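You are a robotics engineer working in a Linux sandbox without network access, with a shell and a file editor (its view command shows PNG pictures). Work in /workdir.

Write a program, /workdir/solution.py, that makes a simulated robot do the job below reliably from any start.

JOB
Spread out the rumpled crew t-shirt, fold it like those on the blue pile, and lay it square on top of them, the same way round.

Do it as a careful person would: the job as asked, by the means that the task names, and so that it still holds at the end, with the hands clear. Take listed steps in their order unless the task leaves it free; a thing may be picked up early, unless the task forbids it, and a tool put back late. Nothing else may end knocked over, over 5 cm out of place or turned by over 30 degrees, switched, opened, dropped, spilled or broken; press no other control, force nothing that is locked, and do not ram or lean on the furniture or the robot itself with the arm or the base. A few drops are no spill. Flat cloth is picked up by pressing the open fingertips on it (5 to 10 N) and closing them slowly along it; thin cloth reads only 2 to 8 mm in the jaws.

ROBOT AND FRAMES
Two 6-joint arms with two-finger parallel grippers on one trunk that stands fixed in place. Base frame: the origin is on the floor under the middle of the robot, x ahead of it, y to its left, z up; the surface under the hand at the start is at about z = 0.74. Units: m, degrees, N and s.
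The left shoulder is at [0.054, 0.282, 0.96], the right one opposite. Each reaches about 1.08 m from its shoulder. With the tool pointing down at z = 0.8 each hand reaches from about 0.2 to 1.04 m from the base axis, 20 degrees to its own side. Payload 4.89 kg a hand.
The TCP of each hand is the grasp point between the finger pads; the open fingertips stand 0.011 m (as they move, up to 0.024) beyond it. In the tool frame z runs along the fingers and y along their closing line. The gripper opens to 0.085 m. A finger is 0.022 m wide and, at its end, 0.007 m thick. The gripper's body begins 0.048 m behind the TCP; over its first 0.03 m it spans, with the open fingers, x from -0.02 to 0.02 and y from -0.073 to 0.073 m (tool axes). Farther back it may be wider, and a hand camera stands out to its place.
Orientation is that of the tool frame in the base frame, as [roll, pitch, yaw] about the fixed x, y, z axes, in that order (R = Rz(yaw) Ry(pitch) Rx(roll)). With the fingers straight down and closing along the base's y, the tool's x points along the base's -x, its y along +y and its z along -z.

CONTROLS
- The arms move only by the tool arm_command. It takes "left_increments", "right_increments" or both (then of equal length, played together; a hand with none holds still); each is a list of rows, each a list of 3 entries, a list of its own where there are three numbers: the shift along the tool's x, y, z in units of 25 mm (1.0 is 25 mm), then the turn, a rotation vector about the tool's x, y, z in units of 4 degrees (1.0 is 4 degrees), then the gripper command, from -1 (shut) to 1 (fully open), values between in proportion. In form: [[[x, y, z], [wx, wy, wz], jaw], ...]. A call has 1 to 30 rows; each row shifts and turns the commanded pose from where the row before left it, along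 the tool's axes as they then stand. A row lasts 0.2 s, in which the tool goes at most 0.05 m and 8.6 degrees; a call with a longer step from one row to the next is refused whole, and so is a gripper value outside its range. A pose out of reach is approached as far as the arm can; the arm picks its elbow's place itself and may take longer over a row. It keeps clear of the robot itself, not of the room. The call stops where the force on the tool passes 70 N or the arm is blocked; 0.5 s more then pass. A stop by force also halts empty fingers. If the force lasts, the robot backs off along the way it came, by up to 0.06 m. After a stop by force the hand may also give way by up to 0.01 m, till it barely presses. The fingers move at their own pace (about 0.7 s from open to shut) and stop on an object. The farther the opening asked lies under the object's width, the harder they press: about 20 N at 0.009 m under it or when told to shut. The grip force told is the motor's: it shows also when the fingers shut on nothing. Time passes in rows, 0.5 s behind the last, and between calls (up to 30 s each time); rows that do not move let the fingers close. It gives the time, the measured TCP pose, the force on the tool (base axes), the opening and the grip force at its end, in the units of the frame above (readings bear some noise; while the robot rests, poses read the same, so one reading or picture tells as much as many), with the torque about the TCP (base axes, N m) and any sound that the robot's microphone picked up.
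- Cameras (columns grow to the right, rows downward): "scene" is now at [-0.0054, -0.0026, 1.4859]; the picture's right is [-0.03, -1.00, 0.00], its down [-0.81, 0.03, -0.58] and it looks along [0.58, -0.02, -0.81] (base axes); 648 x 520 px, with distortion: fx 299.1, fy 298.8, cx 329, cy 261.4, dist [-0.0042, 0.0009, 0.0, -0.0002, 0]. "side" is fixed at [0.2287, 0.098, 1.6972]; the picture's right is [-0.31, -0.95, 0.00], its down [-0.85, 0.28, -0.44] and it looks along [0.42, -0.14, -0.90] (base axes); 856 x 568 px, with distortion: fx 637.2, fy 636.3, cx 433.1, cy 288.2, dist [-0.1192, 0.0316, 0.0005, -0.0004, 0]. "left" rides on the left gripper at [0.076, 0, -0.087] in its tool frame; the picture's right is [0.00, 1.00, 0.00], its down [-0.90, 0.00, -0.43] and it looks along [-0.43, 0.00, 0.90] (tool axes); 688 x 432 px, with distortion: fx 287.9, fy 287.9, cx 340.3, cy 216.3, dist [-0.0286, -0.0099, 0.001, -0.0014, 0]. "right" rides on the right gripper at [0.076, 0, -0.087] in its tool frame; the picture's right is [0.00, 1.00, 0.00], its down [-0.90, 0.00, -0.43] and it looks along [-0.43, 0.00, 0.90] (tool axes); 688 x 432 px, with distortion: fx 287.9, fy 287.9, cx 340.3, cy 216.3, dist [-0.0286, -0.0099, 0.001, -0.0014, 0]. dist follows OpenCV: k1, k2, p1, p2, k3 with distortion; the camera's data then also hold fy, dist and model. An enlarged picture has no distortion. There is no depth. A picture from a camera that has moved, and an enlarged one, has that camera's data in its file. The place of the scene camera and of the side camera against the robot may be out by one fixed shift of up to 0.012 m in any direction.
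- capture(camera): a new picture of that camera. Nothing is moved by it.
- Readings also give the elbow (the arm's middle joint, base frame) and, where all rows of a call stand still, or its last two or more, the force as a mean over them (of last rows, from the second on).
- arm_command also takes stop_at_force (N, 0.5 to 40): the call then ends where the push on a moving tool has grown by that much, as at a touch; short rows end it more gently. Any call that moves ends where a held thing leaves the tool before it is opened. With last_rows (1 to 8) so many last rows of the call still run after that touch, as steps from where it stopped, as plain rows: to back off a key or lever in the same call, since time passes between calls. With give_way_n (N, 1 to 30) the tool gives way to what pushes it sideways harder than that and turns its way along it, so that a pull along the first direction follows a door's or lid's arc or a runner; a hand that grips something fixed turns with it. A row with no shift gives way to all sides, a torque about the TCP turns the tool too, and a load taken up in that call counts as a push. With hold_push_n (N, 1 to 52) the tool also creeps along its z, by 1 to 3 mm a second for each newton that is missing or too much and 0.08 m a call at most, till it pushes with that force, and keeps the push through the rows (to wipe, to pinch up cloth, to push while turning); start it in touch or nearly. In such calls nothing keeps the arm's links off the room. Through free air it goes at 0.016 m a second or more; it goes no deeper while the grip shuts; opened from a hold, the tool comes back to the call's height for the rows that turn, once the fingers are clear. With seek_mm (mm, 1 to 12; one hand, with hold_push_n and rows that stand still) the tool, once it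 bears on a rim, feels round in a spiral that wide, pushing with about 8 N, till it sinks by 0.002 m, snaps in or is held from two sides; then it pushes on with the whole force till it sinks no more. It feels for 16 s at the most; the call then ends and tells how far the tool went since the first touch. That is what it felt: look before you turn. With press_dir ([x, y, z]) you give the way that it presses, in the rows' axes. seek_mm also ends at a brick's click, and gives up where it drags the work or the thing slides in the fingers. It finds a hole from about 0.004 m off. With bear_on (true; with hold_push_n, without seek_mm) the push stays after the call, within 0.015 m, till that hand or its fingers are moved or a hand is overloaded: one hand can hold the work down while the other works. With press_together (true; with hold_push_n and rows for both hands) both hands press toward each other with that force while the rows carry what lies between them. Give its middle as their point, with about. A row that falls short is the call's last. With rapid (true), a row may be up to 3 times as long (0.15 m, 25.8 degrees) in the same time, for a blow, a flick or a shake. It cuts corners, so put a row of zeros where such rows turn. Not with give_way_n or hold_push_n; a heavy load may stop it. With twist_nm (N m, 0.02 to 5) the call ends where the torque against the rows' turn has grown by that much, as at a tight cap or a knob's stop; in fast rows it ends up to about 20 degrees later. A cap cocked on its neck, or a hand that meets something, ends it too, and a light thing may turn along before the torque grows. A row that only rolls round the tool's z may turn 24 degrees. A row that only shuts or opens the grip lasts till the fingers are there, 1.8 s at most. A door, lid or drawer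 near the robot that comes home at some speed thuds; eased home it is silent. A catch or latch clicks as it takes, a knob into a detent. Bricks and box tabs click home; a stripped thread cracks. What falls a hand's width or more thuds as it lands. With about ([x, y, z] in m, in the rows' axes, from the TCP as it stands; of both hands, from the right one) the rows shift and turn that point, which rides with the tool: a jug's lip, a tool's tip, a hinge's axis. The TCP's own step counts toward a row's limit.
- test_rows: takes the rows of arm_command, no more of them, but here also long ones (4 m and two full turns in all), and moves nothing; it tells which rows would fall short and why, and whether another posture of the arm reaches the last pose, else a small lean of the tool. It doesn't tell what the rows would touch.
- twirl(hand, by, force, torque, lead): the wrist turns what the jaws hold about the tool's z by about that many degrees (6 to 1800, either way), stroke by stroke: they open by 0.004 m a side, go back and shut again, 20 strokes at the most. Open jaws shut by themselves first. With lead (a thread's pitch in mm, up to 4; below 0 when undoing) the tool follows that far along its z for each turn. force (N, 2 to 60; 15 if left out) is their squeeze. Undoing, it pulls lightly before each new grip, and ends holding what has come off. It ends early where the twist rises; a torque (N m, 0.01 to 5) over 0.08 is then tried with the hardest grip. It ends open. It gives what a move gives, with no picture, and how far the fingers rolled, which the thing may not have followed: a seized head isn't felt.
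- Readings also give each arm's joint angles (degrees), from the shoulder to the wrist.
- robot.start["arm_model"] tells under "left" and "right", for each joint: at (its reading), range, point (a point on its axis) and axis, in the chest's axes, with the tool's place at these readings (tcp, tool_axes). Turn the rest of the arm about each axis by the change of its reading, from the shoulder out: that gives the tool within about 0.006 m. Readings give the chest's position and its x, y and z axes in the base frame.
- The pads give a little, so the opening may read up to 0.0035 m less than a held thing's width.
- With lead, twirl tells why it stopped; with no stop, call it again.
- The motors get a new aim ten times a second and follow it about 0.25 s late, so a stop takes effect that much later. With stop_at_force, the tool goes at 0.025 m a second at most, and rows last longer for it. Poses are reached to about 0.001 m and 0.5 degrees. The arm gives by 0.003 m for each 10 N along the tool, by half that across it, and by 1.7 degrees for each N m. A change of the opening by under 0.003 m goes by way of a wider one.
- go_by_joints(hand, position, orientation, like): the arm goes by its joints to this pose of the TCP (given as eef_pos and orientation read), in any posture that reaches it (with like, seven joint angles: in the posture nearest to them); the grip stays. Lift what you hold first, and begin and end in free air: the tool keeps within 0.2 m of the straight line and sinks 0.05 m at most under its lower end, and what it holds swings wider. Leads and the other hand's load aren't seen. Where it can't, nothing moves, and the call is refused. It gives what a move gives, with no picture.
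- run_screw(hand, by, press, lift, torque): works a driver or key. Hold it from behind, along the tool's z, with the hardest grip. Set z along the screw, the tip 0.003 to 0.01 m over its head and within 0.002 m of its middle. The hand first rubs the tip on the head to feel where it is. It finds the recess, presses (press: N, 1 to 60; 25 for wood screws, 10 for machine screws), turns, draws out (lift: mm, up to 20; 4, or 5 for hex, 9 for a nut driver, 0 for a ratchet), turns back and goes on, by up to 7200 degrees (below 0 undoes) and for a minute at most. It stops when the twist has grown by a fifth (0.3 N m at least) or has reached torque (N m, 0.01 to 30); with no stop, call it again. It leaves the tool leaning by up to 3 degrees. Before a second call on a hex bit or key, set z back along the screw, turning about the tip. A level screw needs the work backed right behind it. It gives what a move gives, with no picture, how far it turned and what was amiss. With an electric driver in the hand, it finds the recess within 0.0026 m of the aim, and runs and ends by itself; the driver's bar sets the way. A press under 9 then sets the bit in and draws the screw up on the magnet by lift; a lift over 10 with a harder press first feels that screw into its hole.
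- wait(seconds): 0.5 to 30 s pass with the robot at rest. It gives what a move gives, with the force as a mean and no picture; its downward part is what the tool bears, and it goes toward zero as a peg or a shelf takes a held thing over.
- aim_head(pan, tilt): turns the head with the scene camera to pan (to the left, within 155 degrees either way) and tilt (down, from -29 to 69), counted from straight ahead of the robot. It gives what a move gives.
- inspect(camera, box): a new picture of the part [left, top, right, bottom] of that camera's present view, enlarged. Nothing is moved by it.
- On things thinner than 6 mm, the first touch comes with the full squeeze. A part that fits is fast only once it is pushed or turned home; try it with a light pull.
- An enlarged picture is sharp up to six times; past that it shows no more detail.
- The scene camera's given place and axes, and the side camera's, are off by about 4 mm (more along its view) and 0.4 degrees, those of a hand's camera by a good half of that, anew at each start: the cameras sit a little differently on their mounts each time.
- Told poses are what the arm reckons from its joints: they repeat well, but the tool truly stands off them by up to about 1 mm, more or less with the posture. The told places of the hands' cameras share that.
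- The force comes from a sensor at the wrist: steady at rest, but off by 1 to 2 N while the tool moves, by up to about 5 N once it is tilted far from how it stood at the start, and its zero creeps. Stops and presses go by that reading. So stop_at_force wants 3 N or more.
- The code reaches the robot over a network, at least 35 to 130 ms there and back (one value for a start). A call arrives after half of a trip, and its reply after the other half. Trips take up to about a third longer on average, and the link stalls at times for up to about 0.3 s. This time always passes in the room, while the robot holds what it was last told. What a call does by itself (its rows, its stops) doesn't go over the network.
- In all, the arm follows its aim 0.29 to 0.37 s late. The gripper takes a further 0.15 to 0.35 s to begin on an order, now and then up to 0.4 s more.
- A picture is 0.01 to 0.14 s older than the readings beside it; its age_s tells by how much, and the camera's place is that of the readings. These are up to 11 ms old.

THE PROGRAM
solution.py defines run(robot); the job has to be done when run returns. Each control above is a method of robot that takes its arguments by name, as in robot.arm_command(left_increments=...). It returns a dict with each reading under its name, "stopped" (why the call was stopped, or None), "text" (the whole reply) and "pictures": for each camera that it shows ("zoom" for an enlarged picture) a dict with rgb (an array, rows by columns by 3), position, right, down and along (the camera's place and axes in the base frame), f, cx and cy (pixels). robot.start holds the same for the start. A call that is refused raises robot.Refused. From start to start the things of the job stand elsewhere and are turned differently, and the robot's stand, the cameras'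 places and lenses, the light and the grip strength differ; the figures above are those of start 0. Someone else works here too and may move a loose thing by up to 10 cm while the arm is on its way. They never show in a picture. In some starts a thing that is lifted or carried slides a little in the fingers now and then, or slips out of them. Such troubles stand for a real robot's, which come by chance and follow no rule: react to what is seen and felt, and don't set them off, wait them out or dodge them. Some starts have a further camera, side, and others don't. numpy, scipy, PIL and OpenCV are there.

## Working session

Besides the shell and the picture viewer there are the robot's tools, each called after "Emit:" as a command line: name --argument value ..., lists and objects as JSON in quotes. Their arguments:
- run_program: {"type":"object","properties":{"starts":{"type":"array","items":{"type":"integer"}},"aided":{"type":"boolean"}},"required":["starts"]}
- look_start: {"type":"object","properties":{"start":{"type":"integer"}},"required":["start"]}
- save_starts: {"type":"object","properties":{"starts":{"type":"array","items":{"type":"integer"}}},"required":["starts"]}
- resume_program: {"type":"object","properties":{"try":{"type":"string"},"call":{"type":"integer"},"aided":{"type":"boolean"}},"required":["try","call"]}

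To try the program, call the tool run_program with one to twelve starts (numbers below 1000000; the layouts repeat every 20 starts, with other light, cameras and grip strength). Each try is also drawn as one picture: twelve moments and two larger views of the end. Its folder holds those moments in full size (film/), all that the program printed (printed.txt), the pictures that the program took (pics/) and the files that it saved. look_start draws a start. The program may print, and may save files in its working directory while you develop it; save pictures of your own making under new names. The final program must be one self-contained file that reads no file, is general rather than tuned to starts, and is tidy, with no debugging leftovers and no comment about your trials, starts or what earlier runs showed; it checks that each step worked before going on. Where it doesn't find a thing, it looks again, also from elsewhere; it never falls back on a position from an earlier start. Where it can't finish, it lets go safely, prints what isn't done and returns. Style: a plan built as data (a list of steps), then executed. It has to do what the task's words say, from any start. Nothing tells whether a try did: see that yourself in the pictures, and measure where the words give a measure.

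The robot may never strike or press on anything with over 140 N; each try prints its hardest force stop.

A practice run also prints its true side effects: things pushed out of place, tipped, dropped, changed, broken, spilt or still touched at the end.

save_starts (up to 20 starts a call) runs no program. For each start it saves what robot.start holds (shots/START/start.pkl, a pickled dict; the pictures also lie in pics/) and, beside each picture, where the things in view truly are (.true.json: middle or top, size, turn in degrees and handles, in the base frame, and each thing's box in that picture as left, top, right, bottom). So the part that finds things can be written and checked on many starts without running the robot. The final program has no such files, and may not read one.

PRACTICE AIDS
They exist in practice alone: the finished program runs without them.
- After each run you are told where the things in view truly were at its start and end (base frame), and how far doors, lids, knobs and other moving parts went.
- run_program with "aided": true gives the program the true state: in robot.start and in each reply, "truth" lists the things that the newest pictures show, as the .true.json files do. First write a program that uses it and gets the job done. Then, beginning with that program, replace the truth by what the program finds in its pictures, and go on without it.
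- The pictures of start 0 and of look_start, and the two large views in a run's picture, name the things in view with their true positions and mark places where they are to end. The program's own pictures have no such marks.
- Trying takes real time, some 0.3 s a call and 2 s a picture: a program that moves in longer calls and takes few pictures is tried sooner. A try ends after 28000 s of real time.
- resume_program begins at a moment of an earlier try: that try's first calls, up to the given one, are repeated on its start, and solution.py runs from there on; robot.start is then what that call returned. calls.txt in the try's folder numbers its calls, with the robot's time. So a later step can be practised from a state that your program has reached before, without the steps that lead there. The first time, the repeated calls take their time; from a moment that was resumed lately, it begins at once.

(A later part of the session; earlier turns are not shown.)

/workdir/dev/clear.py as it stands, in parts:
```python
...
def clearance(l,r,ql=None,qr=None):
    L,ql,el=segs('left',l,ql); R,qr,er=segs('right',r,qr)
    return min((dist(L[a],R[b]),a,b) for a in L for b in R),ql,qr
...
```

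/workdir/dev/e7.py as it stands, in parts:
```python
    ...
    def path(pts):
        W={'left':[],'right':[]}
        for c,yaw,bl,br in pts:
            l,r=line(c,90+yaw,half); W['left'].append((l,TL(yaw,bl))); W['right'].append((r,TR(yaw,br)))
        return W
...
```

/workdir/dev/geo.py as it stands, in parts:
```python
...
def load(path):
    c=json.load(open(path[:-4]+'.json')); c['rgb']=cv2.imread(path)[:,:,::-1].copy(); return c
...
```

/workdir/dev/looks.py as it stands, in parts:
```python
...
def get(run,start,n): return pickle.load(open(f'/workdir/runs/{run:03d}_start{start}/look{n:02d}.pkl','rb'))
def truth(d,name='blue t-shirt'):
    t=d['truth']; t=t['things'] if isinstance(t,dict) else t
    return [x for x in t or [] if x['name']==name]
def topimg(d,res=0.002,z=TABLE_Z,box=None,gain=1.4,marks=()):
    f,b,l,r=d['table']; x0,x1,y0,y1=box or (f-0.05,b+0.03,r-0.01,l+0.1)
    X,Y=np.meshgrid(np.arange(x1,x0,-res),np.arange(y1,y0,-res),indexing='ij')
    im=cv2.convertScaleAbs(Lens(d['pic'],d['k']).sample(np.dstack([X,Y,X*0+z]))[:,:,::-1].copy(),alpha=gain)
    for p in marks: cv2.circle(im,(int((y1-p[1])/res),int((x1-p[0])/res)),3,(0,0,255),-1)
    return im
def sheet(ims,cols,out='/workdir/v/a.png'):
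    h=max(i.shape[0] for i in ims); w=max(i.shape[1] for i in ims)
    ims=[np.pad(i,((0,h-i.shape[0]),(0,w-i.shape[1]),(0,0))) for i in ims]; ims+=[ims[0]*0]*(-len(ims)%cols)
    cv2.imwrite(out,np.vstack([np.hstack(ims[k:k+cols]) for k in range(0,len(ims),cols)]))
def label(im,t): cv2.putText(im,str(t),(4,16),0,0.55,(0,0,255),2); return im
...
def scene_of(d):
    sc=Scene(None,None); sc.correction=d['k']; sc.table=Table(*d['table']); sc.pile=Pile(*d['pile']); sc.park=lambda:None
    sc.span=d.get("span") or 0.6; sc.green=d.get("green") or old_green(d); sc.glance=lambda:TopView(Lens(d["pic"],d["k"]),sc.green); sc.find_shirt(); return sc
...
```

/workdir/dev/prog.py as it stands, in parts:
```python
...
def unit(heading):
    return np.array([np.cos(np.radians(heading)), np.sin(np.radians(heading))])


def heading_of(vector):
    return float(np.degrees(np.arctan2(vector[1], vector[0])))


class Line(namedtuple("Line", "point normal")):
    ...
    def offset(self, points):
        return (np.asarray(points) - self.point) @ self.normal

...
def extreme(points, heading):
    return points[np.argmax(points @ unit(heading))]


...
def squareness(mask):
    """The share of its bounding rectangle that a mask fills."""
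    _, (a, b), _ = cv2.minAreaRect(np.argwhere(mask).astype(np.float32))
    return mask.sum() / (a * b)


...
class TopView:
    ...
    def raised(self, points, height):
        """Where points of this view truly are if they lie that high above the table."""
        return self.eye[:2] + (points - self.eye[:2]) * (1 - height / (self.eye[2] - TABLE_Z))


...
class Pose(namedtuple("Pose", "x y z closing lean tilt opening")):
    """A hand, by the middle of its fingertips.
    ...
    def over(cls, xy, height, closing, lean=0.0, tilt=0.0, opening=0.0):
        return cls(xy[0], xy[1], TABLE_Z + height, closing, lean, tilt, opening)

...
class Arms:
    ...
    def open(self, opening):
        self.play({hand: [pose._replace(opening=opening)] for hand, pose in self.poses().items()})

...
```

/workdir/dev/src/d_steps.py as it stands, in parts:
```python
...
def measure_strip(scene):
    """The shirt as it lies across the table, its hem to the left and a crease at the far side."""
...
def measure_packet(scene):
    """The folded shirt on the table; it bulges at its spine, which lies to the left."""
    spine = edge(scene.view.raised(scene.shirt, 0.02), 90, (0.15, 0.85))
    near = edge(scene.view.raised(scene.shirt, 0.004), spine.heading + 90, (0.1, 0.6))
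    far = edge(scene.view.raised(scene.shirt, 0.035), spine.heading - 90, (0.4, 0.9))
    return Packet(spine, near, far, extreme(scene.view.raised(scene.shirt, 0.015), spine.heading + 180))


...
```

Emit:
run_program --starts '[100,101,102,103,104,105,107,110,113,115,123,128]' --aided true

```text
start 100: the program ran to its end; ended at 183 s after 95 calls; force stops 0; side effects: none; picture: runs/028_start100/film.png
truly, at the start (base frame, m): blue t-shirt middle [0.482, 0.02, 0.754], its own corners (two of the hem, then the upper outer ends) [[0.736, -0.156, 0.746], [0.694, 0.237, 0.741], [0.343, 0.274, 0.746], [0.363, -0.187, 0.745]], the middle of its top edge [0.363, 0.033, 0.776], 44% lying open; folded blue t-shirt middle [0.532, -0.419, 0.769], turned -89.0 degrees; folded blue t-shirt middle [0.549, -0.414, 0.749], turned -91.0 degrees
truly, at the end (base frame, m): blue t-shirt middle [0.506, -0.415, 0.794], its own corners (two of the hem, then the upper outer ends) [[0.629, -0.34, 0.786], [0.619, -0.485, 0.8], [0.581, -0.373, 0.802], [0.572, -0.473, 0.804]], the middle of its top edge [0.703, -0.4, 0.781], 28% lying open; folded blue t-shirt middle [0.531, -0.419, 0.769], turned -89.0 degrees; folded blue t-shirt middle [0.549, -0.414, 0.749], turned -91.0 degrees; white wiping cloth middle [0.554, 0.527, 0.758], its own corners [[0.595, 0.443, 0.741], [0.518, 0.48, 0.741], [0.507, 0.527, 0.741], [0.59, 0.657, 0.741]], 30% lying open
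The shirt is folded and lies on the pile.

start 101: the program ran to its end; ended at 170 s after 95 calls; force stops 0; side effects: none; picture: runs/028_start101/film.png
truly, at the start (base frame, m): blue t-shirt middle [0.559, 0.045, 0.754], its own corners (two of the hem, then the upper outer ends) [[0.768, -0.182, 0.746], [0.813, 0.209, 0.741], [0.477, 0.322, 0.746], [0.396, -0.132, 0.745]], the middle of its top edge [0.445, 0.083, 0.776], 44% lying open; folded blue t-shirt middle [0.532, -0.419, 0.769], turned -89.0 degrees; folded blue t-shirt middle [0.549, -0.414, 0.749], turned -91.0 degrees
truly, at the end (base frame, m): blue t-shirt middle [0.505, -0.422, 0.793], its own corners (two of the hem, then the upper outer ends) [[0.638, -0.341, 0.791], [0.623, -0.485, 0.796], [0.572, -0.383, 0.792], [0.573, -0.476, 0.799]], the middle of its top edge [0.696, -0.429, 0.781], 28% lying open; folded blue t-shirt middle [0.531, -0.419, 0.769], turned -89.0 degrees; folded blue t-shirt middle [0.549, -0.414, 0.749], turned -91.0 degrees; white wiping cloth middle [0.554, 0.527, 0.758], its own corners [[0.595, 0.443, 0.741], [0.518, 0.48, 0.741], [0.507, 0.527, 0.741], [0.59, 0.657, 0.741]], 30% lying open
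The shirt is folded and lies on the pile.

start 102: the program ran to its end; ended at 181 s after 95 calls; force stops 0; side effects: none; picture: runs/028_start102/film.png
truly, at the start (base frame, m): blue t-shirt middle [0.54, -0.017, 0.754], its own corners (two of the hem, then the upper outer ends) [[0.773, -0.219, 0.746], [0.774, 0.175, 0.741], [0.428, 0.249, 0.747], [0.398, -0.211, 0.744]], the middle of its top edge [0.423, 0.008, 0.776], 44% lying open; folded blue t-shirt middle [0.582, -0.469, 0.769], turned -89.0 degrees; folded blue t-shirt middle [0.599, -0.464, 0.749], turned -91.0 degrees; white wiping cloth middle [0.604, 0.477, 0.758], its own corners [[0.645, 0.393, 0.741], [0.568, 0.43, 0.741], [0.557, 0.477, 0.741], [0.64, 0.607, 0.741]], 30% lying open
truly, at the end (base frame, m): blue t-shirt middle [0.554, -0.475, 0.793], its own corners (two of the hem, then the upper outer ends) [[0.718, -0.416, 0.79], [0.665, -0.534, 0.794], [0.639, -0.455, 0.804], [0.615, -0.521, 0.784]], the middle of its top edge [0.746, -0.462, 0.781], 29% lying open; white wiping cloth middle [0.604, 0.478, 0.758], its own corners [[0.645, 0.395, 0.741], [0.568, 0.426, 0.742], [0.557, 0.477, 0.741], [0.64, 0.608, 0.741]], 30% lying open; folded blue t-shirt middle [0.581, -0.469, 0.769], turned -89.0 degrees; folded blue t-shirt middle [0.599, -0.464, 0.749], turned -91.0 degrees; orange wiping cloth middle [0.365, 0.504, 0.755], its own corners [[0.321, 0.383, 0.75], [0.359, 0.461, 0.741], [0.43, 0.607, 0.741], [0.46, 0.485, 0.741]], 32% lying open
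The shirt is folded and lies on the pile.

start 103: the program ran to its end; ended at 190 s after 114 calls; force stops 0; side effects: none; picture: runs/028_start103/film.png
truly, at the start (base frame, m): blue t-shirt middle [0.692, 0.03, 0.754], its own corners (two of the hem, then the upper outer ends) [[0.943, -0.149, 0.746], [0.906, 0.244, 0.741], [0.555, 0.285, 0.746], [0.57, -0.176, 0.745]], the middle of its top edge [0.573, 0.044, 0.776], 44% lying open; folded blue t-shirt middle [0.732, -0.419, 0.769], turned -89.0 degrees; folded blue t-shirt middle [0.749, -0.414, 0.749], turned -91.0 degrees
truly, at the end (base frame, m): blue t-shirt middle [0.703, -0.405, 0.794], its own corners (two of the hem, then the upper outer ends) [[0.854, -0.325, 0.783], [0.806, -0.424, 0.781], [0.79, -0.38, 0.807], [0.761, -0.385, 0.791]], the middle of its top edge [0.898, -0.391, 0.781], 29% lying open; folded blue t-shirt middle [0.731, -0.419, 0.769], turned -89.0 degrees; folded blue t-shirt middle [0.749, -0.414, 0.749], turned -91.0 degrees; orange wiping cloth middle [0.515, 0.554, 0.755], its own corners [[0.471, 0.433, 0.75], [0.509, 0.511, 0.741], [0.58, 0.657, 0.741], [0.61, 0.535, 0.741]], 32% lying open; white wiping cloth middle [0.755, 0.533, 0.757], its own corners [[0.796, 0.446, 0.741], [0.724, 0.496, 0.741], [0.707, 0.527, 0.741], [0.791, 0.664, 0.742]], 29% lying open
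The shirt is folded and lies on the pile.

start 104: the program ran to its end; ended at 185 s after 95 calls; force stops 0; side effects: none; picture: runs/028_start104/film.png
truly, at the start (base frame, m): blue t-shirt middle [0.535, 0.015, 0.754], its own corners (two of the hem, then the upper outer ends) [[0.784, -0.167, 0.746], [0.753, 0.227, 0.741], [0.402, 0.272, 0.746], [0.41, -0.19, 0.745]], the middle of its top edge [0.416, 0.031, 0.776], 44% lying open; folded blue t-shirt middle [0.532, -0.419, 0.769], turned -89.0 degrees; folded blue t-shirt middle [0.549, -0.414, 0.749], turned -91.0 degrees; white wiping cloth middle [0.554, 0.527, 0.758], its own corners [[0.595, 0.443, 0.741], [0.518, 0.48, 0.741], [0.507, 0.527, 0.741], [0.59, 0.657, 0.741]], 30% lying open
truly, at the end (base frame, m): blue t-shirt middle [0.504, -0.418, 0.794], its own corners (two of the hem, then the upper outer ends) [[0.647, -0.349, 0.79], [0.607, -0.496, 0.812], [0.561, -0.369, 0.793], [0.562, -0.477, 0.806]], the middle of its top edge [0.69, -0.413, 0.781], 27% lying open; folded blue t-shirt middle [0.531, -0.419, 0.769], turned -89.0 degrees; folded blue t-shirt middle [0.549, -0.414, 0.749], turned -91.0 degrees; white wiping cloth middle [0.554, 0.527, 0.758], its own corners [[0.595, 0.444, 0.741], [0.518, 0.477, 0.742], [0.507, 0.527, 0.741], [0.59, 0.658, 0.741]], 30% lying open
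The shirt is folded and lies on the pile.

start 105: the program ran to its end; ended at 174 s after 95 calls; force stops 0; side effects: none; picture: runs/028_start105/film.png
truly, at the start (base frame, m): blue t-shirt middle [0.573, 0.028, 0.754], its own corners (two of the hem, then the upper outer ends) [[0.831, -0.143, 0.746], [0.781, 0.248, 0.741], [0.429, 0.278, 0.746], [0.457, -0.183, 0.744]], the middle of its top edge [0.454, 0.038, 0.776], 44% lying open; folded blue t-shirt middle [0.532, -0.419, 0.769], turned -89.0 degrees; folded blue t-shirt middle [0.549, -0.414, 0.749], turned -91.0 degrees; white wiping cloth middle [0.554, 0.527, 0.758], its own corners [[0.595, 0.443, 0.741], [0.518, 0.48, 0.741], [0.507, 0.528, 0.741], [0.589, 0.658, 0.741]], 30% lying open
truly, at the end (base frame, m): blue t-shirt middle [0.507, -0.424, 0.792], its own corners (two of the hem, then the upper outer ends) [[0.671, -0.361, 0.789], [0.616, -0.501, 0.793], [0.591, -0.402, 0.791], [0.562, -0.491, 0.794]], the middle of its top edge [0.703, -0.404, 0.781], 29% lying open; folded blue t-shirt middle [0.532, -0.419, 0.769], turned -89.0 degrees; folded blue t-shirt middle [0.549, -0.414, 0.749], turned -91.0 degrees; white wiping cloth middle [0.554, 0.528, 0.758], its own corners [[0.595, 0.443, 0.741], [0.515, 0.469, 0.742], [0.507, 0.528, 0.741], [0.59, 0.658, 0.741]], 30% lying open
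The shirt is folded and lies on the pile.

start 107: the program ran to its end; ended at 187 s after 97 calls; force stops 0; side effects: none; picture: runs/028_start107/film.png
truly, at the start (base frame, m): blue t-shirt middle [0.631, 0.059, 0.754], its own corners (two of the hem, then the upper outer ends) [[0.848, -0.161, 0.746], [0.88, 0.232, 0.741], [0.54, 0.334, 0.746], [0.474, -0.123, 0.745]], the middle of its top edge [0.517, 0.094, 0.776], 44% lying open; folded blue t-shirt middle [0.632, -0.419, 0.769], turned -89.0 degrees; folded blue t-shirt middle [0.649, -0.414, 0.749], turned -91.0 degrees
truly, at the end (base frame, m): blue t-shirt middle [0.606, -0.415, 0.793], its own corners (two of the hem, then the upper outer ends) [[0.749, -0.357, 0.791], [0.711, -0.499, 0.781], [0.679, -0.372, 0.794], [0.67, -0.476, 0.8]], the middle of its top edge [0.808, -0.409, 0.781], 29% lying open; folded blue t-shirt middle [0.631, -0.419, 0.769], turned -89.0 degrees; folded blue t-shirt middle [0.649, -0.414, 0.749], turned -91.0 degrees; white wiping cloth middle [0.654, 0.527, 0.758], its own corners [[0.695, 0.443, 0.741], [0.618, 0.479, 0.741], [0.607, 0.527, 0.741], [0.69, 0.658, 0.741]], 30% lying open; orange wiping cloth middle [0.415, 0.554, 0.755], its own corners [[0.371, 0.433, 0.75], [0.409, 0.511, 0.741], [0.48, 0.657, 0.741], [0.51, 0.535, 0.741]], 32% lying open
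The shirt is folded and lies on the pile.

start 110: the program ran to its end; ended at 183 s after 95 calls; force stops 0; side effects: none; picture: runs/028_start110/film.png
truly, at the start (base frame, m): blue t-shirt middle [0.555, 0.019, 0.754], its own corners (two of the hem, then the upper outer ends) [[0.825, -0.131, 0.746], [0.744, 0.255, 0.741], [0.39, 0.256, 0.746], [0.456, -0.201, 0.745]], the middle of its top edge [0.435, 0.019, 0.776], 44% lying open; folded blue t-shirt middle [0.532, -0.419, 0.769], turned -89.0 degrees; folded blue t-shirt middle [0.549, -0.414, 0.749], turned -91.0 degrees; white wiping cloth middle [0.554, 0.527, 0.758], its own corners [[0.595, 0.443, 0.741], [0.518, 0.48, 0.741], [0.507, 0.527, 0.741], [0.59, 0.657, 0.741]], 30% lying open
truly, at the end (base frame, m): blue t-shirt middle [0.508, -0.421, 0.793], its own corners (two of the hem, then the upper outer ends) [[0.658, -0.326, 0.781], [0.657, -0.502, 0.79], [0.579, -0.409, 0.797], [0.58, -0.465, 0.786]], the middle of its top edge [0.691, -0.427, 0.781], 29% lying open; folded blue t-shirt middle [0.531, -0.419, 0.769], turned -89.0 degrees; folded blue t-shirt middle [0.549, -0.414, 0.749], turned -91.0 degrees; white wiping cloth middle [0.556, 0.528, 0.757], its own corners [[0.595, 0.443, 0.741], [0.523, 0.477, 0.741], [0.507, 0.527, 0.741], [0.59, 0.659, 0.741]], 30% lying open
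The shirt is folded and lies on the pile.

start 113: the program ran to its end; ended at 204 s after 110 calls; force stops 0; side effects: none; picture: runs/028_start113/film.png
truly, at the start (base frame, m): blue t-shirt middle [0.529, -0.073, 0.754], its own corners (two of the hem, then the upper outer ends) [[0.779, -0.256, 0.746], [0.746, 0.138, 0.741], [0.397, 0.183, 0.746], [0.404, -0.277, 0.745]], the middle of its top edge [0.411, -0.058, 0.776], 44% lying open; folded blue t-shirt middle [0.532, -0.469, 0.769], turned -89.0 degrees; folded blue t-shirt middle [0.549, -0.464, 0.749], turned -91.0 degrees; white wiping cloth middle [0.554, 0.477, 0.758], its own corners [[0.595, 0.393, 0.741], [0.518, 0.43, 0.741], [0.507, 0.477, 0.741], [0.59, 0.607, 0.741]], 30% lying open
truly, at the end (base frame, m): blue t-shirt middle [0.505, -0.47, 0.794], its own corners (two of the hem, then the upper outer ends) [[0.625, -0.386, 0.795], [0.605, -0.525, 0.792], [0.585, -0.426, 0.811], [0.559, -0.54, 0.8]], the middle of its top edge [0.703, -0.443, 0.781], 29% lying open; white wiping cloth middle [0.554, 0.477, 0.758], its own corners [[0.595, 0.393, 0.741], [0.518, 0.43, 0.741], [0.507, 0.477, 0.741], [0.59, 0.607, 0.741]], 30% lying open; folded blue t-shirt middle [0.531, -0.469, 0.769], turned -89.0 degrees; folded blue t-shirt middle [0.549, -0.464, 0.749], turned -91.0 degrees
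lay the shirt square on the pile: the arms stopped: out of reach at row 2 (row 2: the arm would meet the other arm; short by 0.004 m and 0.0 degrees)
The shirt is folded and lies on the pile.

start 115: the program ran to its end; ended at 183 s after 95 calls; force stops 0; side effects: none; picture: runs/028_start115/film.png
truly, at the start (base frame, m): blue t-shirt middle [0.627, 0.008, 0.754], its own corners (two of the hem, then the upper outer ends) [[0.874, -0.176, 0.746], [0.846, 0.218, 0.741], [0.495, 0.266, 0.747], [0.5, -0.196, 0.745]], the middle of its top edge [0.508, 0.025, 0.776], 44% lying open; folded blue t-shirt middle [0.582, -0.419, 0.769], turned -89.0 degrees; folded blue t-shirt middle [0.599, -0.414, 0.749], turned -91.0 degrees; white wiping cloth middle [0.604, 0.527, 0.758], its own corners [[0.645, 0.443, 0.741], [0.568, 0.48, 0.741], [0.557, 0.528, 0.741], [0.639, 0.658, 0.741]], 30% lying open
truly, at the end (base frame, m): blue t-shirt middle [0.557, -0.421, 0.793], its own corners (two of the hem, then the upper outer ends) [[0.686, -0.359, 0.788], [0.668, -0.499, 0.784], [0.648, -0.406, 0.8], [0.612, -0.464, 0.793]], the middle of its top edge [0.759, -0.404, 0.781], 30% lying open; folded blue t-shirt middle [0.582, -0.419, 0.769], turned -89.0 degrees; folded blue t-shirt middle [0.599, -0.414, 0.749], turned -91.0 degrees; white wiping cloth middle [0.604, 0.527, 0.758], its own corners [[0.645, 0.443, 0.741], [0.568, 0.48, 0.741], [0.557, 0.528, 0.741], [0.639, 0.658, 0.741]], 30% lying open
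The shirt is folded and lies on the pile.

start 123: the program ran to its end; ended at 187 s after 115 calls; force stops 0; side effects: none; picture: runs/028_start123/film.png
truly, at the start (base frame, m): blue t-shirt middle [0.692, 0.03, 0.754], its own corners (two of the hem, then the upper outer ends) [[0.943, -0.149, 0.746], [0.906, 0.244, 0.741], [0.555, 0.285, 0.746], [0.57, -0.176, 0.745]], the middle of its top edge [0.573, 0.044, 0.776], 44% lying open; folded blue t-shirt middle [0.732, -0.419, 0.769], turned -89.0 degrees; folded blue t-shirt middle [0.749, -0.414, 0.749], turned -91.0 degrees; white wiping cloth middle [0.754, 0.527, 0.758], its own corners [[0.795, 0.443, 0.741], [0.718, 0.48, 0.741], [0.707, 0.527, 0.741], [0.79, 0.657, 0.741]], 30% lying open
truly, at the end (base frame, m): blue t-shirt middle [0.705, -0.409, 0.794], its own corners (two of the hem, then the upper outer ends) [[0.864, -0.303, 0.785], [0.818, -0.434, 0.791], [0.785, -0.389, 0.805], [0.777, -0.38, 0.788]], the middle of its top edge [0.897, -0.406, 0.781], 28% lying open; folded blue t-shirt middle [0.731, -0.419, 0.769], turned -89.0 degrees; folded blue t-shirt middle [0.749, -0.414, 0.749], turned -91.0 degrees; orange wiping cloth middle [0.515, 0.554, 0.755], its own corners [[0.471, 0.433, 0.75], [0.509, 0.511, 0.741], [0.58, 0.657, 0.741], [0.61, 0.535, 0.741]], 32% lying open; white wiping cloth middle [0.753, 0.529, 0.757], its own corners [[0.793, 0.444, 0.741], [0.717, 0.486, 0.741], [0.707, 0.528, 0.741], [0.79, 0.659, 0.741]], 30% lying open
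The shirt is folded and lies on the pile.

start 128: the program ran to its end; ended at 179 s after 97 calls; force stops 0; side effects: none; picture: runs/028_start128/film.png
truly, at the start (base frame, m): blue t-shirt middle [0.629, -0.023, 0.754], its own corners (two of the hem, then the upper outer ends) [[0.879, -0.206, 0.746], [0.846, 0.188, 0.741], [0.497, 0.233, 0.746], [0.504, -0.227, 0.745]], the middle of its top edge [0.511, -0.008, 0.776], 44% lying open; folded blue t-shirt middle [0.632, -0.419, 0.769], turned -89.0 degrees; folded blue t-shirt middle [0.649, -0.414, 0.749], turned -91.0 degrees; white wiping cloth middle [0.654, 0.527, 0.758], its own corners [[0.695, 0.443, 0.741], [0.618, 0.48, 0.741], [0.607, 0.527, 0.741], [0.69, 0.657, 0.741]], 30% lying open; orange wiping cloth middle [0.415, 0.554, 0.755], its own corners [[0.371, 0.433, 0.75], [0.409, 0.511, 0.741], [0.48, 0.657, 0.741], [0.51, 0.535, 0.741]], 32% lying open
truly, at the end (base frame, m): blue t-shirt middle [0.606, -0.419, 0.793], its own corners (two of the hem, then the upper outer ends) [[0.739, -0.35, 0.781], [0.705, -0.503, 0.79], [0.683, -0.377, 0.81], [0.673, -0.477, 0.798]], the middle of its top edge [0.81, -0.414, 0.781], 30% lying open; folded blue t-shirt middle [0.631, -0.419, 0.769], turned -89.0 degrees; folded blue t-shirt middle [0.649, -0.414, 0.749], turned -91.0 degrees; white wiping cloth middle [0.654, 0.527, 0.758], its own corners [[0.695, 0.443, 0.741], [0.618, 0.48, 0.741], [0.607, 0.527, 0.741], [0.69, 0.657, 0.741]], 30% lying open; orange wiping cloth middle [0.415, 0.554, 0.755], its own corners [[0.371, 0.433, 0.75], [0.409, 0.511, 0.741], [0.48, 0.657, 0.741], [0.51, 0.535, 0.741]], 32% lying open
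The shirt is folded and lies on the pile.
```

```bash
cd /workdir/dev; cat > /tmp/fin.py <<'E'
import sys; sys.path.insert(0,'/workdir/dev')
from looks import *
import os
run=int(sys.argv[1]); ims=[]; hs=[]
for s in map(int,sys.argv[2].split(',')):
    f=sorted(glob.glob(f'/workdir/runs/{run:03d}_start{s}/look*.pkl'))[-1]; d=pickle.load(open(f,'rb'))
    c=np.array(d['pile'][0]); tp=truth(d,'folded blue t-shirt')
    if tp: c=np.array(max(tp,key=lambda x:x['centre'][2])['centre'][:2])
    res=0.0014; box=(c[0]-0.23,c[0]+0.23,c[1]-0.2,c[1]+0.2)
    def frame(im):
        cv2.rectangle(im,(int((0.2-0.143)/res),int((0.23-0.186)/res)),(int((0.2+0.143)/res),int((0.23+0.186)/res)),(0,255,255),1); return label(im,s)
    ims.append(frame(topimg(d,res,0.80,box,1.6)))
    if os.path.exists(os.path.dirname(f)+'/final.pkl'):
        h=pickle.load(open(os.path.dirname(f)+'/final.pkl','rb')); h['k']=np.zeros(6); h['table']=d['table']
        hs.append(frame(topimg(h,res,0.795,box,1.6)))
    t=truth(d)
    if t:
        k=np.array(t[0]['corners'])[:,:2]-c; k=k[np.argsort(np.arctan2(k[:,1],k[:,0]))]
        print(s,'corners',np.round(k*1000).astype(int).tolist(),'neck',np.round((t[0]['neck'][:2]-c)*1000),'top',t[0]['top_z'])
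sheet(ims,4)
if hs: sheet(hs,4,'/workdir/v/b.png')
E
python /tmp/fin.py 28 100,102,103,110,101,107,113,123,104,105,115,128
```

```text
100 corners [[-168, -138], [143, -124], [150, 134], [-181, 123]] neck [172.  19.] top 0.829
102 corners [[-178, -139], [132, -147], [143, 134], [-171, 125]] neck [165.   7.] top 0.824
103 corners [[-178, -132], [156, -106], [139, 156], [-185, 133]] neck [167.  28.] top 0.821
110 corners [[-169, -142], [136, -143], [145, 138], [-174, 128]] neck [160.  -8.] top 0.83
101 corners [[-180, -132], [138, -143], [139, 131], [-172, 132]] neck [165. -10.] top 0.826
107 corners [[-178, -136], [147, -121], [159, 125], [-167, 142]] neck [177.  10.] top 0.829
113 corners [[-183, -135], [144, -126], [178, 99], [-166, 135]] neck [172.  26.] top 0.824
123 corners [[-169, -140], [160, -96], [128, 153], [-173, 129]] neck [166.  13.] top 0.821
104 corners [[-176, -138], [135, -125], [142, 123], [-167, 135]] neck [159.   6.] top 0.831
105 corners [[-180, -140], [152, -118], [145, 135], [-174, 125]] neck [171.  15.] top 0.822
115 corners [[-184, -129], [156, -123], [143, 142], [-172, 131]] neck [177.  15.] top 0.826
128 corners [[-181, -136], [158, -126], [154, 131], [-177, 121]] neck [179.   5.] top 0.822
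```

View /workdir/v/a.png

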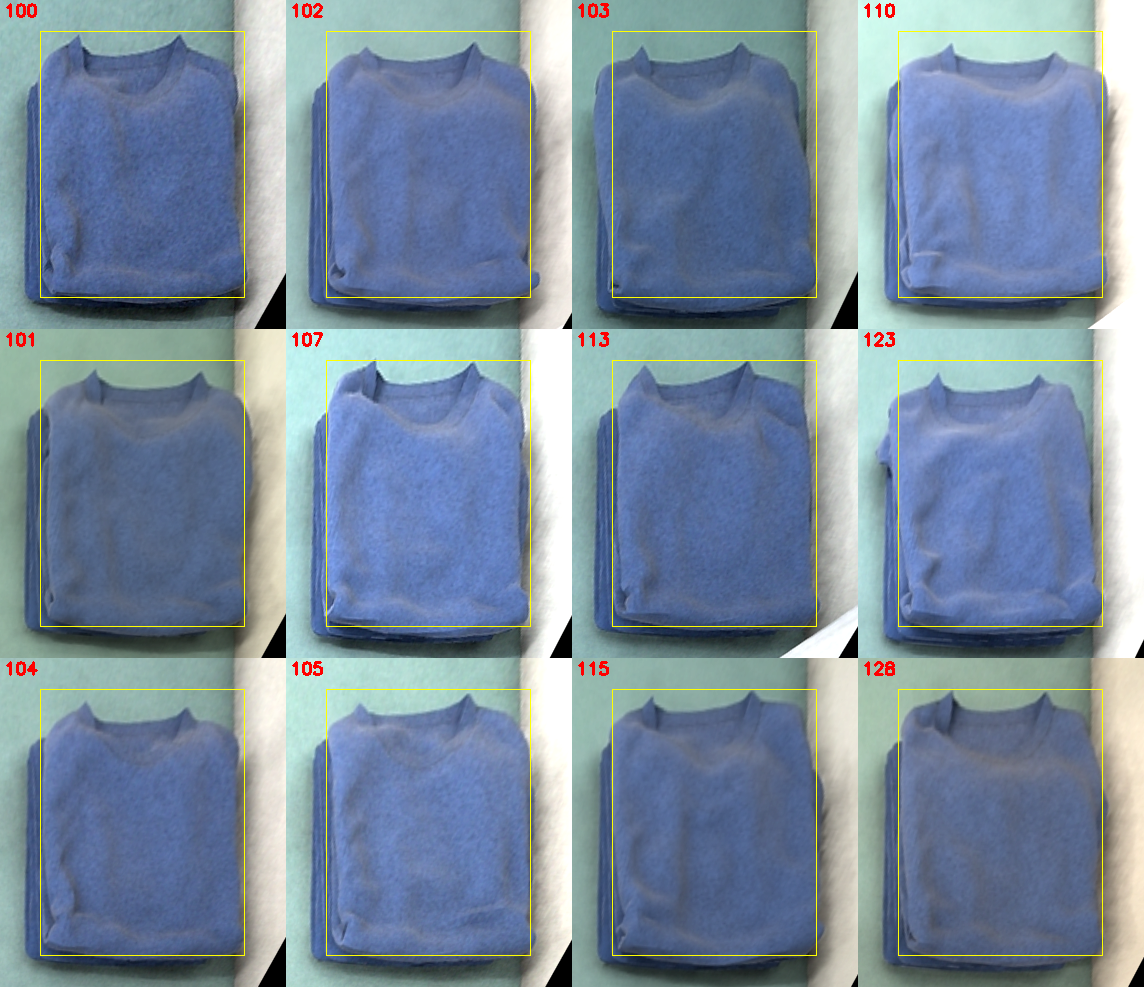

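View /workdir/v/b.png

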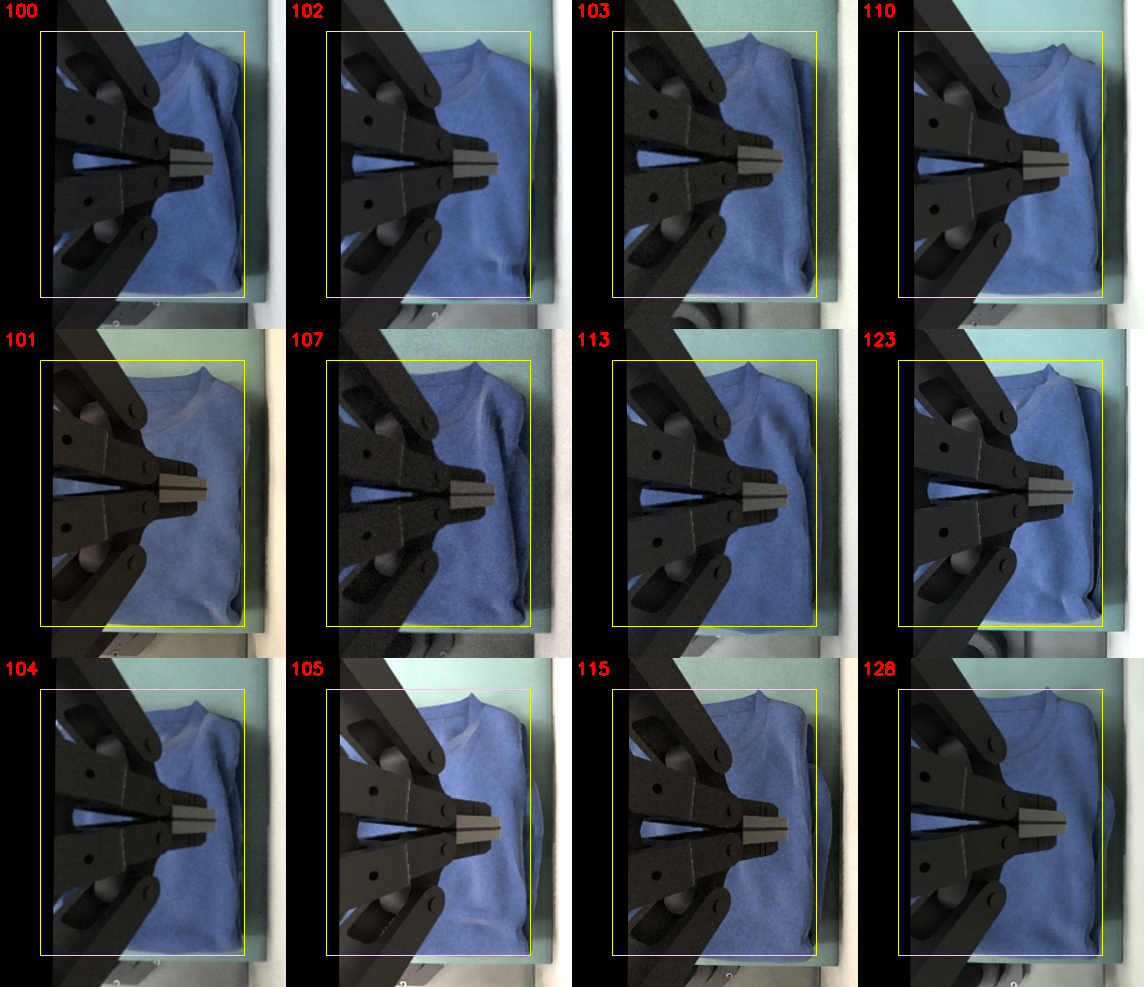

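```bash
cd /workdir/dev; cat > /tmp/neck.py <<'E'
import sys; sys.path.insert(0,'/workdir/dev')
from looks import *
run=int(sys.argv[1]); ims=[]
for s in map(int,sys.argv[2].split(',')):
    fs=sorted(glob.glob(f'/workdir/runs/{run:03d}_start{s}/look*.pkl')); D=[pickle.load(open(f,'rb')) for f in fs[-5:]]
    h,_,g,hang,fin=D
    l,r=np.array(g['poses']['left'][:2]),np.array(g['poses']['right'][:2]); u=(l-r)/np.linalg.norm(l-r); m=(l+r)/2
    t=truth(h)[0]; nk=np.array(t['neck'][:2]); k=np.array(t['corners'])[:,:2]; sh=k[np.argsort(k[:,1])[:2]]; sp=k[np.argsort(k[:,1])[2:]]
    l2,r2=np.array(hang['poses']['left'][:2]),np.array(hang['poses']['right'][:2]); u2=(l2-r2)/np.linalg.norm(l2-r2); th=truth(hang)[0]
    c=np.array(max(truth(fin,'folded blue t-shirt'),key=lambda x:x['centre'][2])['centre'][:2]); tf=truth(fin)[0]
    tips=lambda t,m,u:np.round((np.array(t['own_corners'])[:2,:2]-m)@u*1000)
    print(s,f'griphead {heading_of(-u):5.1f} span {np.linalg.norm(l-r):.3f} table: neck {(nk-m)@u*1000:4.0f} (x only {(m[0]-nk[0])*1000:4.0f}) shoulders',np.sort((sh-nk)@u*1000).round(),'spine',np.sort((sp-m)@u*1000).round(),'tips',tips(t,m,u),
          f'| hang {(th["neck"][:2]-(l2+r2)/2)@u2*1000:4.0f} z {th["neck"][2]-hang["poses"]["left"][2]:.3f} | final {(tf["neck"][1]-c[1])*1000:4.0f}',tips(tf,c,np.array([0,1])))
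    f=h['table'][0]; x=m[0]
    ims.append(label(topimg(h,0.0014,0.76,(x-0.19,x+0.19,m[1]-0.37,m[1]+0.07),1.7,marks=[l,r,nk]),s))
sheet(ims,4)
E
python /tmp/neck.py 28 100,102,103,110,101,107,113,123,104,105,115,128; grep -n -B3 -A3 "other arm" ../runs/028_start113/log.txt | cut -c1-230
```

```text
100 griphead   0.4 span 0.157 table: neck   12 (x only   10) shoulders [-143.  115.] spine [-130.  129.] tips [ 59. -34.] | hang   13 z -0.345 | final   19 [ 79. -66.]
102 griphead  -2.4 span 0.161 table: neck   11 (x only   24) shoulders [-152.   77.] spine [-142.  132.] tips [ 23. -32.] | hang   11 z -0.337 | final    7 [ 53. -65.]
103 griphead  -2.6 span 0.181 table: neck    1 (x only   16) shoulders [-141.  124.] spine [-131.  144.] tips [ 52. -25.] | hang    5 z -0.343 | final   28 [94. -5.]
110 griphead  -6.1 span 0.164 table: neck  -14 (x only   19) shoulders [-143.  119.] spine [-141.  133.] tips [ 46. -44.] | hang   -6 z -0.332 | final   -8 [ 93. -83.]
101 griphead  -2.0 span 0.164 table: neck   -4 (x only    7) shoulders [-135.  117.] spine [-139.  139.] tips [ 66. -55.] | hang    0 z -0.338 | final  -10 [ 78. -66.]
107 griphead  -0.5 span 0.167 table: neck   11 (x only   14) shoulders [-135.  114.] spine [-134.  148.] tips [ 42. -31.] | hang    1 z -0.350 | final   10 [ 62. -80.]
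113 griphead   4.8 span 0.159 table: neck   26 (x only   -1) shoulders [-152.   78.] spine [-140.  129.] tips [ 84. -23.] | hang   28 z -0.344 | final   26 [ 83. -56.]
123 griphead  -2.4 span 0.168 table: neck   -0 (x only   13) shoulders [-130.  124.] spine [-133.  140.] tips [ 59. -38.] | hang    7 z -0.338 | final   13 [116. -15.]
104 griphead   1.4 span 0.152 table: neck    1 (x only   -7) shoulders [-136.  117.] spine [-127.  139.] tips [ 31. -26.] | hang    5 z -0.335 | final    6 [ 70. -77.]
105 griphead  -0.7 span 0.155 table: neck   12 (x only   16) shoulders [-150.   78.] spine [-140.  132.] tips [ 31. -35.] | hang   21 z -0.340 | final   15 [ 58. -82.]
115 griphead  -0.6 span 0.177 table: neck    7 (x only   10) shoulders [-152.  120.] spine [-135.  135.] tips [ 66. -47.] | hang   11 z -0.346 | final   15 [ 60. -80.]
128 griphead  -0.1 span 0.156 table: neck    4 (x only    5) shoulders [-130.  117.] spine [-139.  128.] tips [ 16. -33.] | hang    5 z -0.349 | final    5 [ 69. -84.]
69-74 [136.9|3262] n=17 L [0.618 0.421 1.101] F=[ 0.6 -0.4 -0.3] w=0.0 R [ 0.602 -0.359  1.103] F=[ 0.3  0.3 -0.1] w=0.0 
70-75 glance 16
71-== grip_spine from call 75
72:76    test: right hand would fall short: row 5 (row 5: the arm would meet the other arm; short by 0.055 m and 0.0 degrees; another posture of the arm reaches the last pose)
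73-78 [143.2|3274] n=27 L [0.56  0.029 0.821] F=[ 1.7 -0.9  0.8] w=59.6 R [0.727 0.039 0.829] F=[-0.2  0.2 -0.4] w=60.5 
74-79 glance 17
75:80 [144.5|3298] n=2 L [0.585 0.026 0.77 ] F=[0.  0.2 6.7] w=59.9 R [0.746 0.038 0.772] F=[-0.7  0.2 -0.2] w=60.5  right hand out of reach, approached as far as the arm can=row 2 (row 2: the arm would meet the other arm; short b
76-81 [146.6|3381] n=1 L [0.585 0.026 0.77 ] F=[-1.3  2.2  8.6] w=33.3 R [0.745 0.039 0.773] F=[-0.8  1.   0.3] w=35.3 
77-82 [152.8|3430] n=27 L [0.625 0.42  1.099] F=[-0.1  0.1  0.1] w=0.0 R [ 0.602 -0.361  1.102] F=[0.1 0.3 0.3] w=0.0 
78-83 glance 18
--
80-86 [159.4|3447] n=13 L [0.625 0.419 1.099] F=[ 0.   0.3 -0.2] w=0.0 R [ 0.6   -0.36   1.103] F=[-0.3 -0.1  0.1] w=0.0 
81-87 glance 19
82-== grip_spine from call 87
83:88    test: right hand would fall short: row 5 (row 5: the arm would meet the other arm; short by 0.024 m and 0.0 degrees; another posture of the arm reaches the last pose)
84-90 [165.7|3458] n=27 L [0.557 0.042 0.821] F=[ 1.8 -1.   0.7] w=59.9 R [0.724 0.047 0.829] F=[-0.2  0.5 -0.7] w=59.9 
85-91 glance 20
86-92 [167.7|3502] n=2 L [0.584 0.037 0.769] F=[0.1 0.6 8.8] w=60.8 R [0.745 0.045 0.769] F=[-0.9  0.1  0.6] w=59.9 
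```

View /workdir/v/a.png

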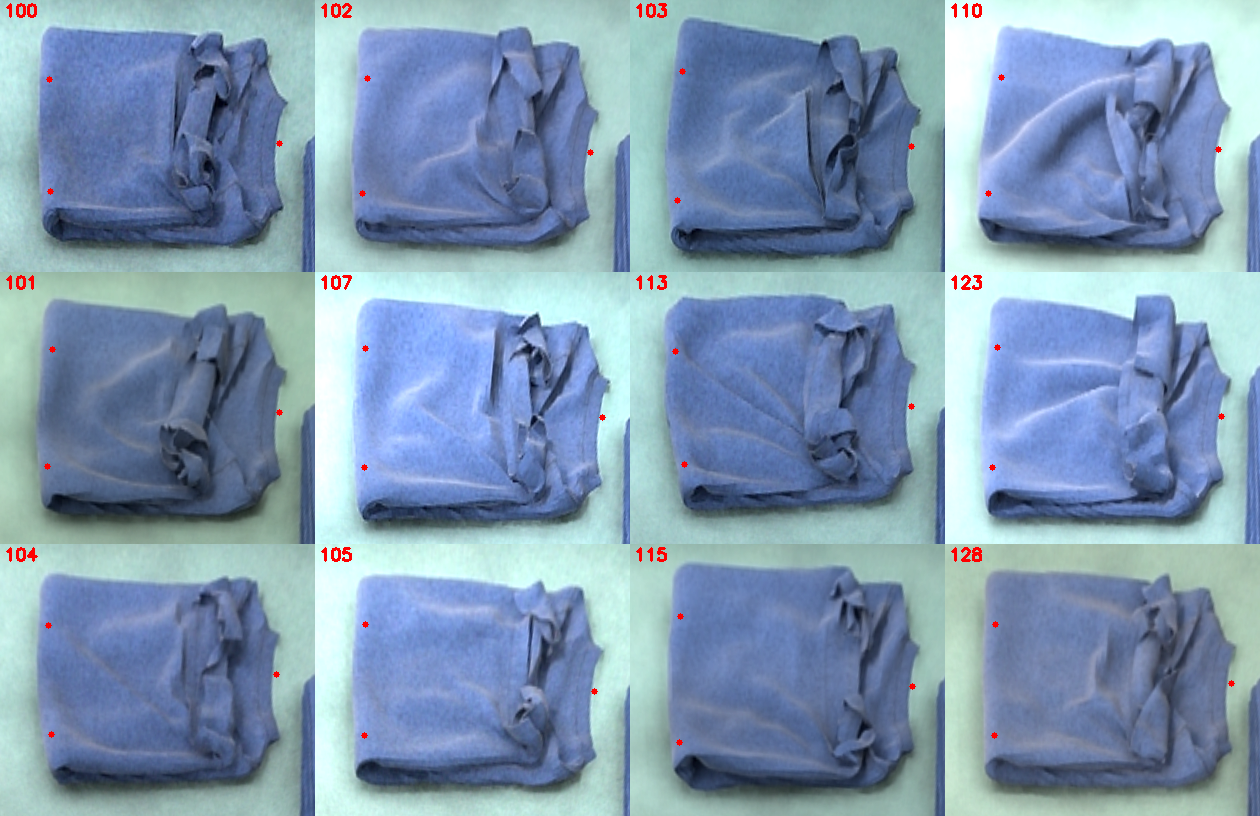

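```bash
cd /workdir/dev; python - <<'E'
import sys; sys.path.insert(0,'/workdir/dev')
from looks import *
import clear, itertools
for run,ss in ((28,(100,102,103,110,101,107,113,123,104,105,115,128)),(19,(20,21,22,25,27,29,33,34))):
  out=[]
  for s in ss:
    fs=sorted(glob.glob(f'/workdir/runs/{run:03d}_start{s}/look*.pkl')); d=pickle.load(open(fs[-5],'rb')); sc=scene_of(d); p=measure_packet(sc)
    P=sc.view.raised(sc.shirt,0.015); tips=[extreme(P,p.spine.heading+180+k) for k in (-15,15)]
    sc2=scene_of(get(run,s,11)); w=np.ptp(sc2.view.raised(sc2.shirt,0.01)@unit(measure_strip(sc2).heading))
    out.append((s,round((np.mean(tips,0)[0]-truth(d)[0]['neck'][0])*1000),round(np.linalg.norm(tips[0]-tips[1])*1000),round((w-sc2.pile.width)*1000),round(squareness(sc2.mask),2),round((sc.pile.length+p.spine.offset(p.collar))*1000),round(squareness(sc.mask),2)))
  print(*[tuple(map(float,o)) for o in out],sep='\n')
for ll,lt,rl,rt in itertools.product((33,),(-15,-22),(-33,),(3,12,-8)):
    r=[]
    for x,y,h in ((0.67,0.07,90),(0.67,0.03,95),(0.80,0.07,90),(0.80,0.07,85)):
        m=np.array([x,y]); a=0.084*unit(h+90)
        c=clear.clearance(Pose.over(m+a,0,h,ll,lt),Pose.over(m-a,0,h+180,rl,rt))[0]; r.append((round(float(c[0]),3),c[1],c[2]))
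    print(ll,lt,rl,rt,r)
E
```

```text
(100.0, -12.0, 149.0, 243.0, 0.58, 29.0, 0.92)
(102.0, -11.0, 145.0, 249.0, 0.56, 39.0, 0.91)
(103.0, -10.0, 133.0, 238.0, 0.61, 31.0, 0.88)
(110.0, -9.0, 147.0, 242.0, 0.57, 31.0, 0.9)
(101.0, -11.0, 145.0, 237.0, 0.57, 30.0, 0.91)
(107.0, -15.0, 143.0, 227.0, 0.63, 21.0, 0.89)
(113.0, 28.0, 227.0, 239.0, 0.58, 27.0, 0.91)
(123.0, -9.0, 137.0, 235.0, 0.62, 39.0, 0.88)
(104.0, -13.0, 141.0, 236.0, 0.6, 35.0, 0.91)
(105.0, -11.0, 145.0, 244.0, 0.59, 26.0, 0.91)
(115.0, -11.0, 143.0, 234.0, 0.62, 25.0, 0.9)
(128.0, -16.0, 143.0, 228.0, 0.65, 24.0, 0.93)
(20.0, -9.0, 149.0, 8.0, 0.89, 40.0, 0.9)
(21.0, -13.0, 149.0, -4.0, 0.91, 29.0, 0.92)
(22.0, -9.0, 145.0, -2.0, 0.91, 24.0, 0.89)
(25.0, -10.0, 145.0, 6.0, 0.88, 33.0, 0.93)
(27.0, -14.0, 148.0, 1.0, 0.89, 33.0, 0.91)
(29.0, -10.0, 143.0, -9.0, 0.89, 41.0, 0.9)
(33.0, -10.0, 140.0, 5.0, 0.86, 48.0, 0.9)
(34.0, -13.0, 146.0, -3.0, 0.9, 35.0, 0.91)
33 -15 -33 3 [(-0.009, 'w3', 'w1'), (-0.021, 'w3', 'w1'), (-0.016, 'w3', 'w1'), (-0.008, 'w3', 'w1')]
33 -15 -33 12 [(-0.029, 'w3', 'w1'), (-0.041, 'w3', 'w1'), (-0.037, 'w3', 'w1'), (-0.028, 'w3', 'w1')]
33 -15 -33 -8 [(0.014, 'bar', 'w1'), (0.007, 'w3', 'w1'), (0.011, 'bar', 'w1'), (0.015, 'bar', 'w1')]
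33 -22 -33 3 [(0.006, 'w3', 'w1'), (-0.006, 'w3', 'w1'), (-0.001, 'w3', 'w1'), (0.007, 'w3', 'w1')]
33 -22 -33 12 [(-0.015, 'w3', 'w1'), (-0.028, 'w3', 'w1'), (-0.024, 'w3', 'w1'), (-0.015, 'w3', 'w1')]
33 -22 -33 -8 [(0.016, 'bar', 'w1'), (0.01, 'bar', 'w1'), (0.012, 'bar', 'w1'), (0.017, 'bar', 'w1')]
```

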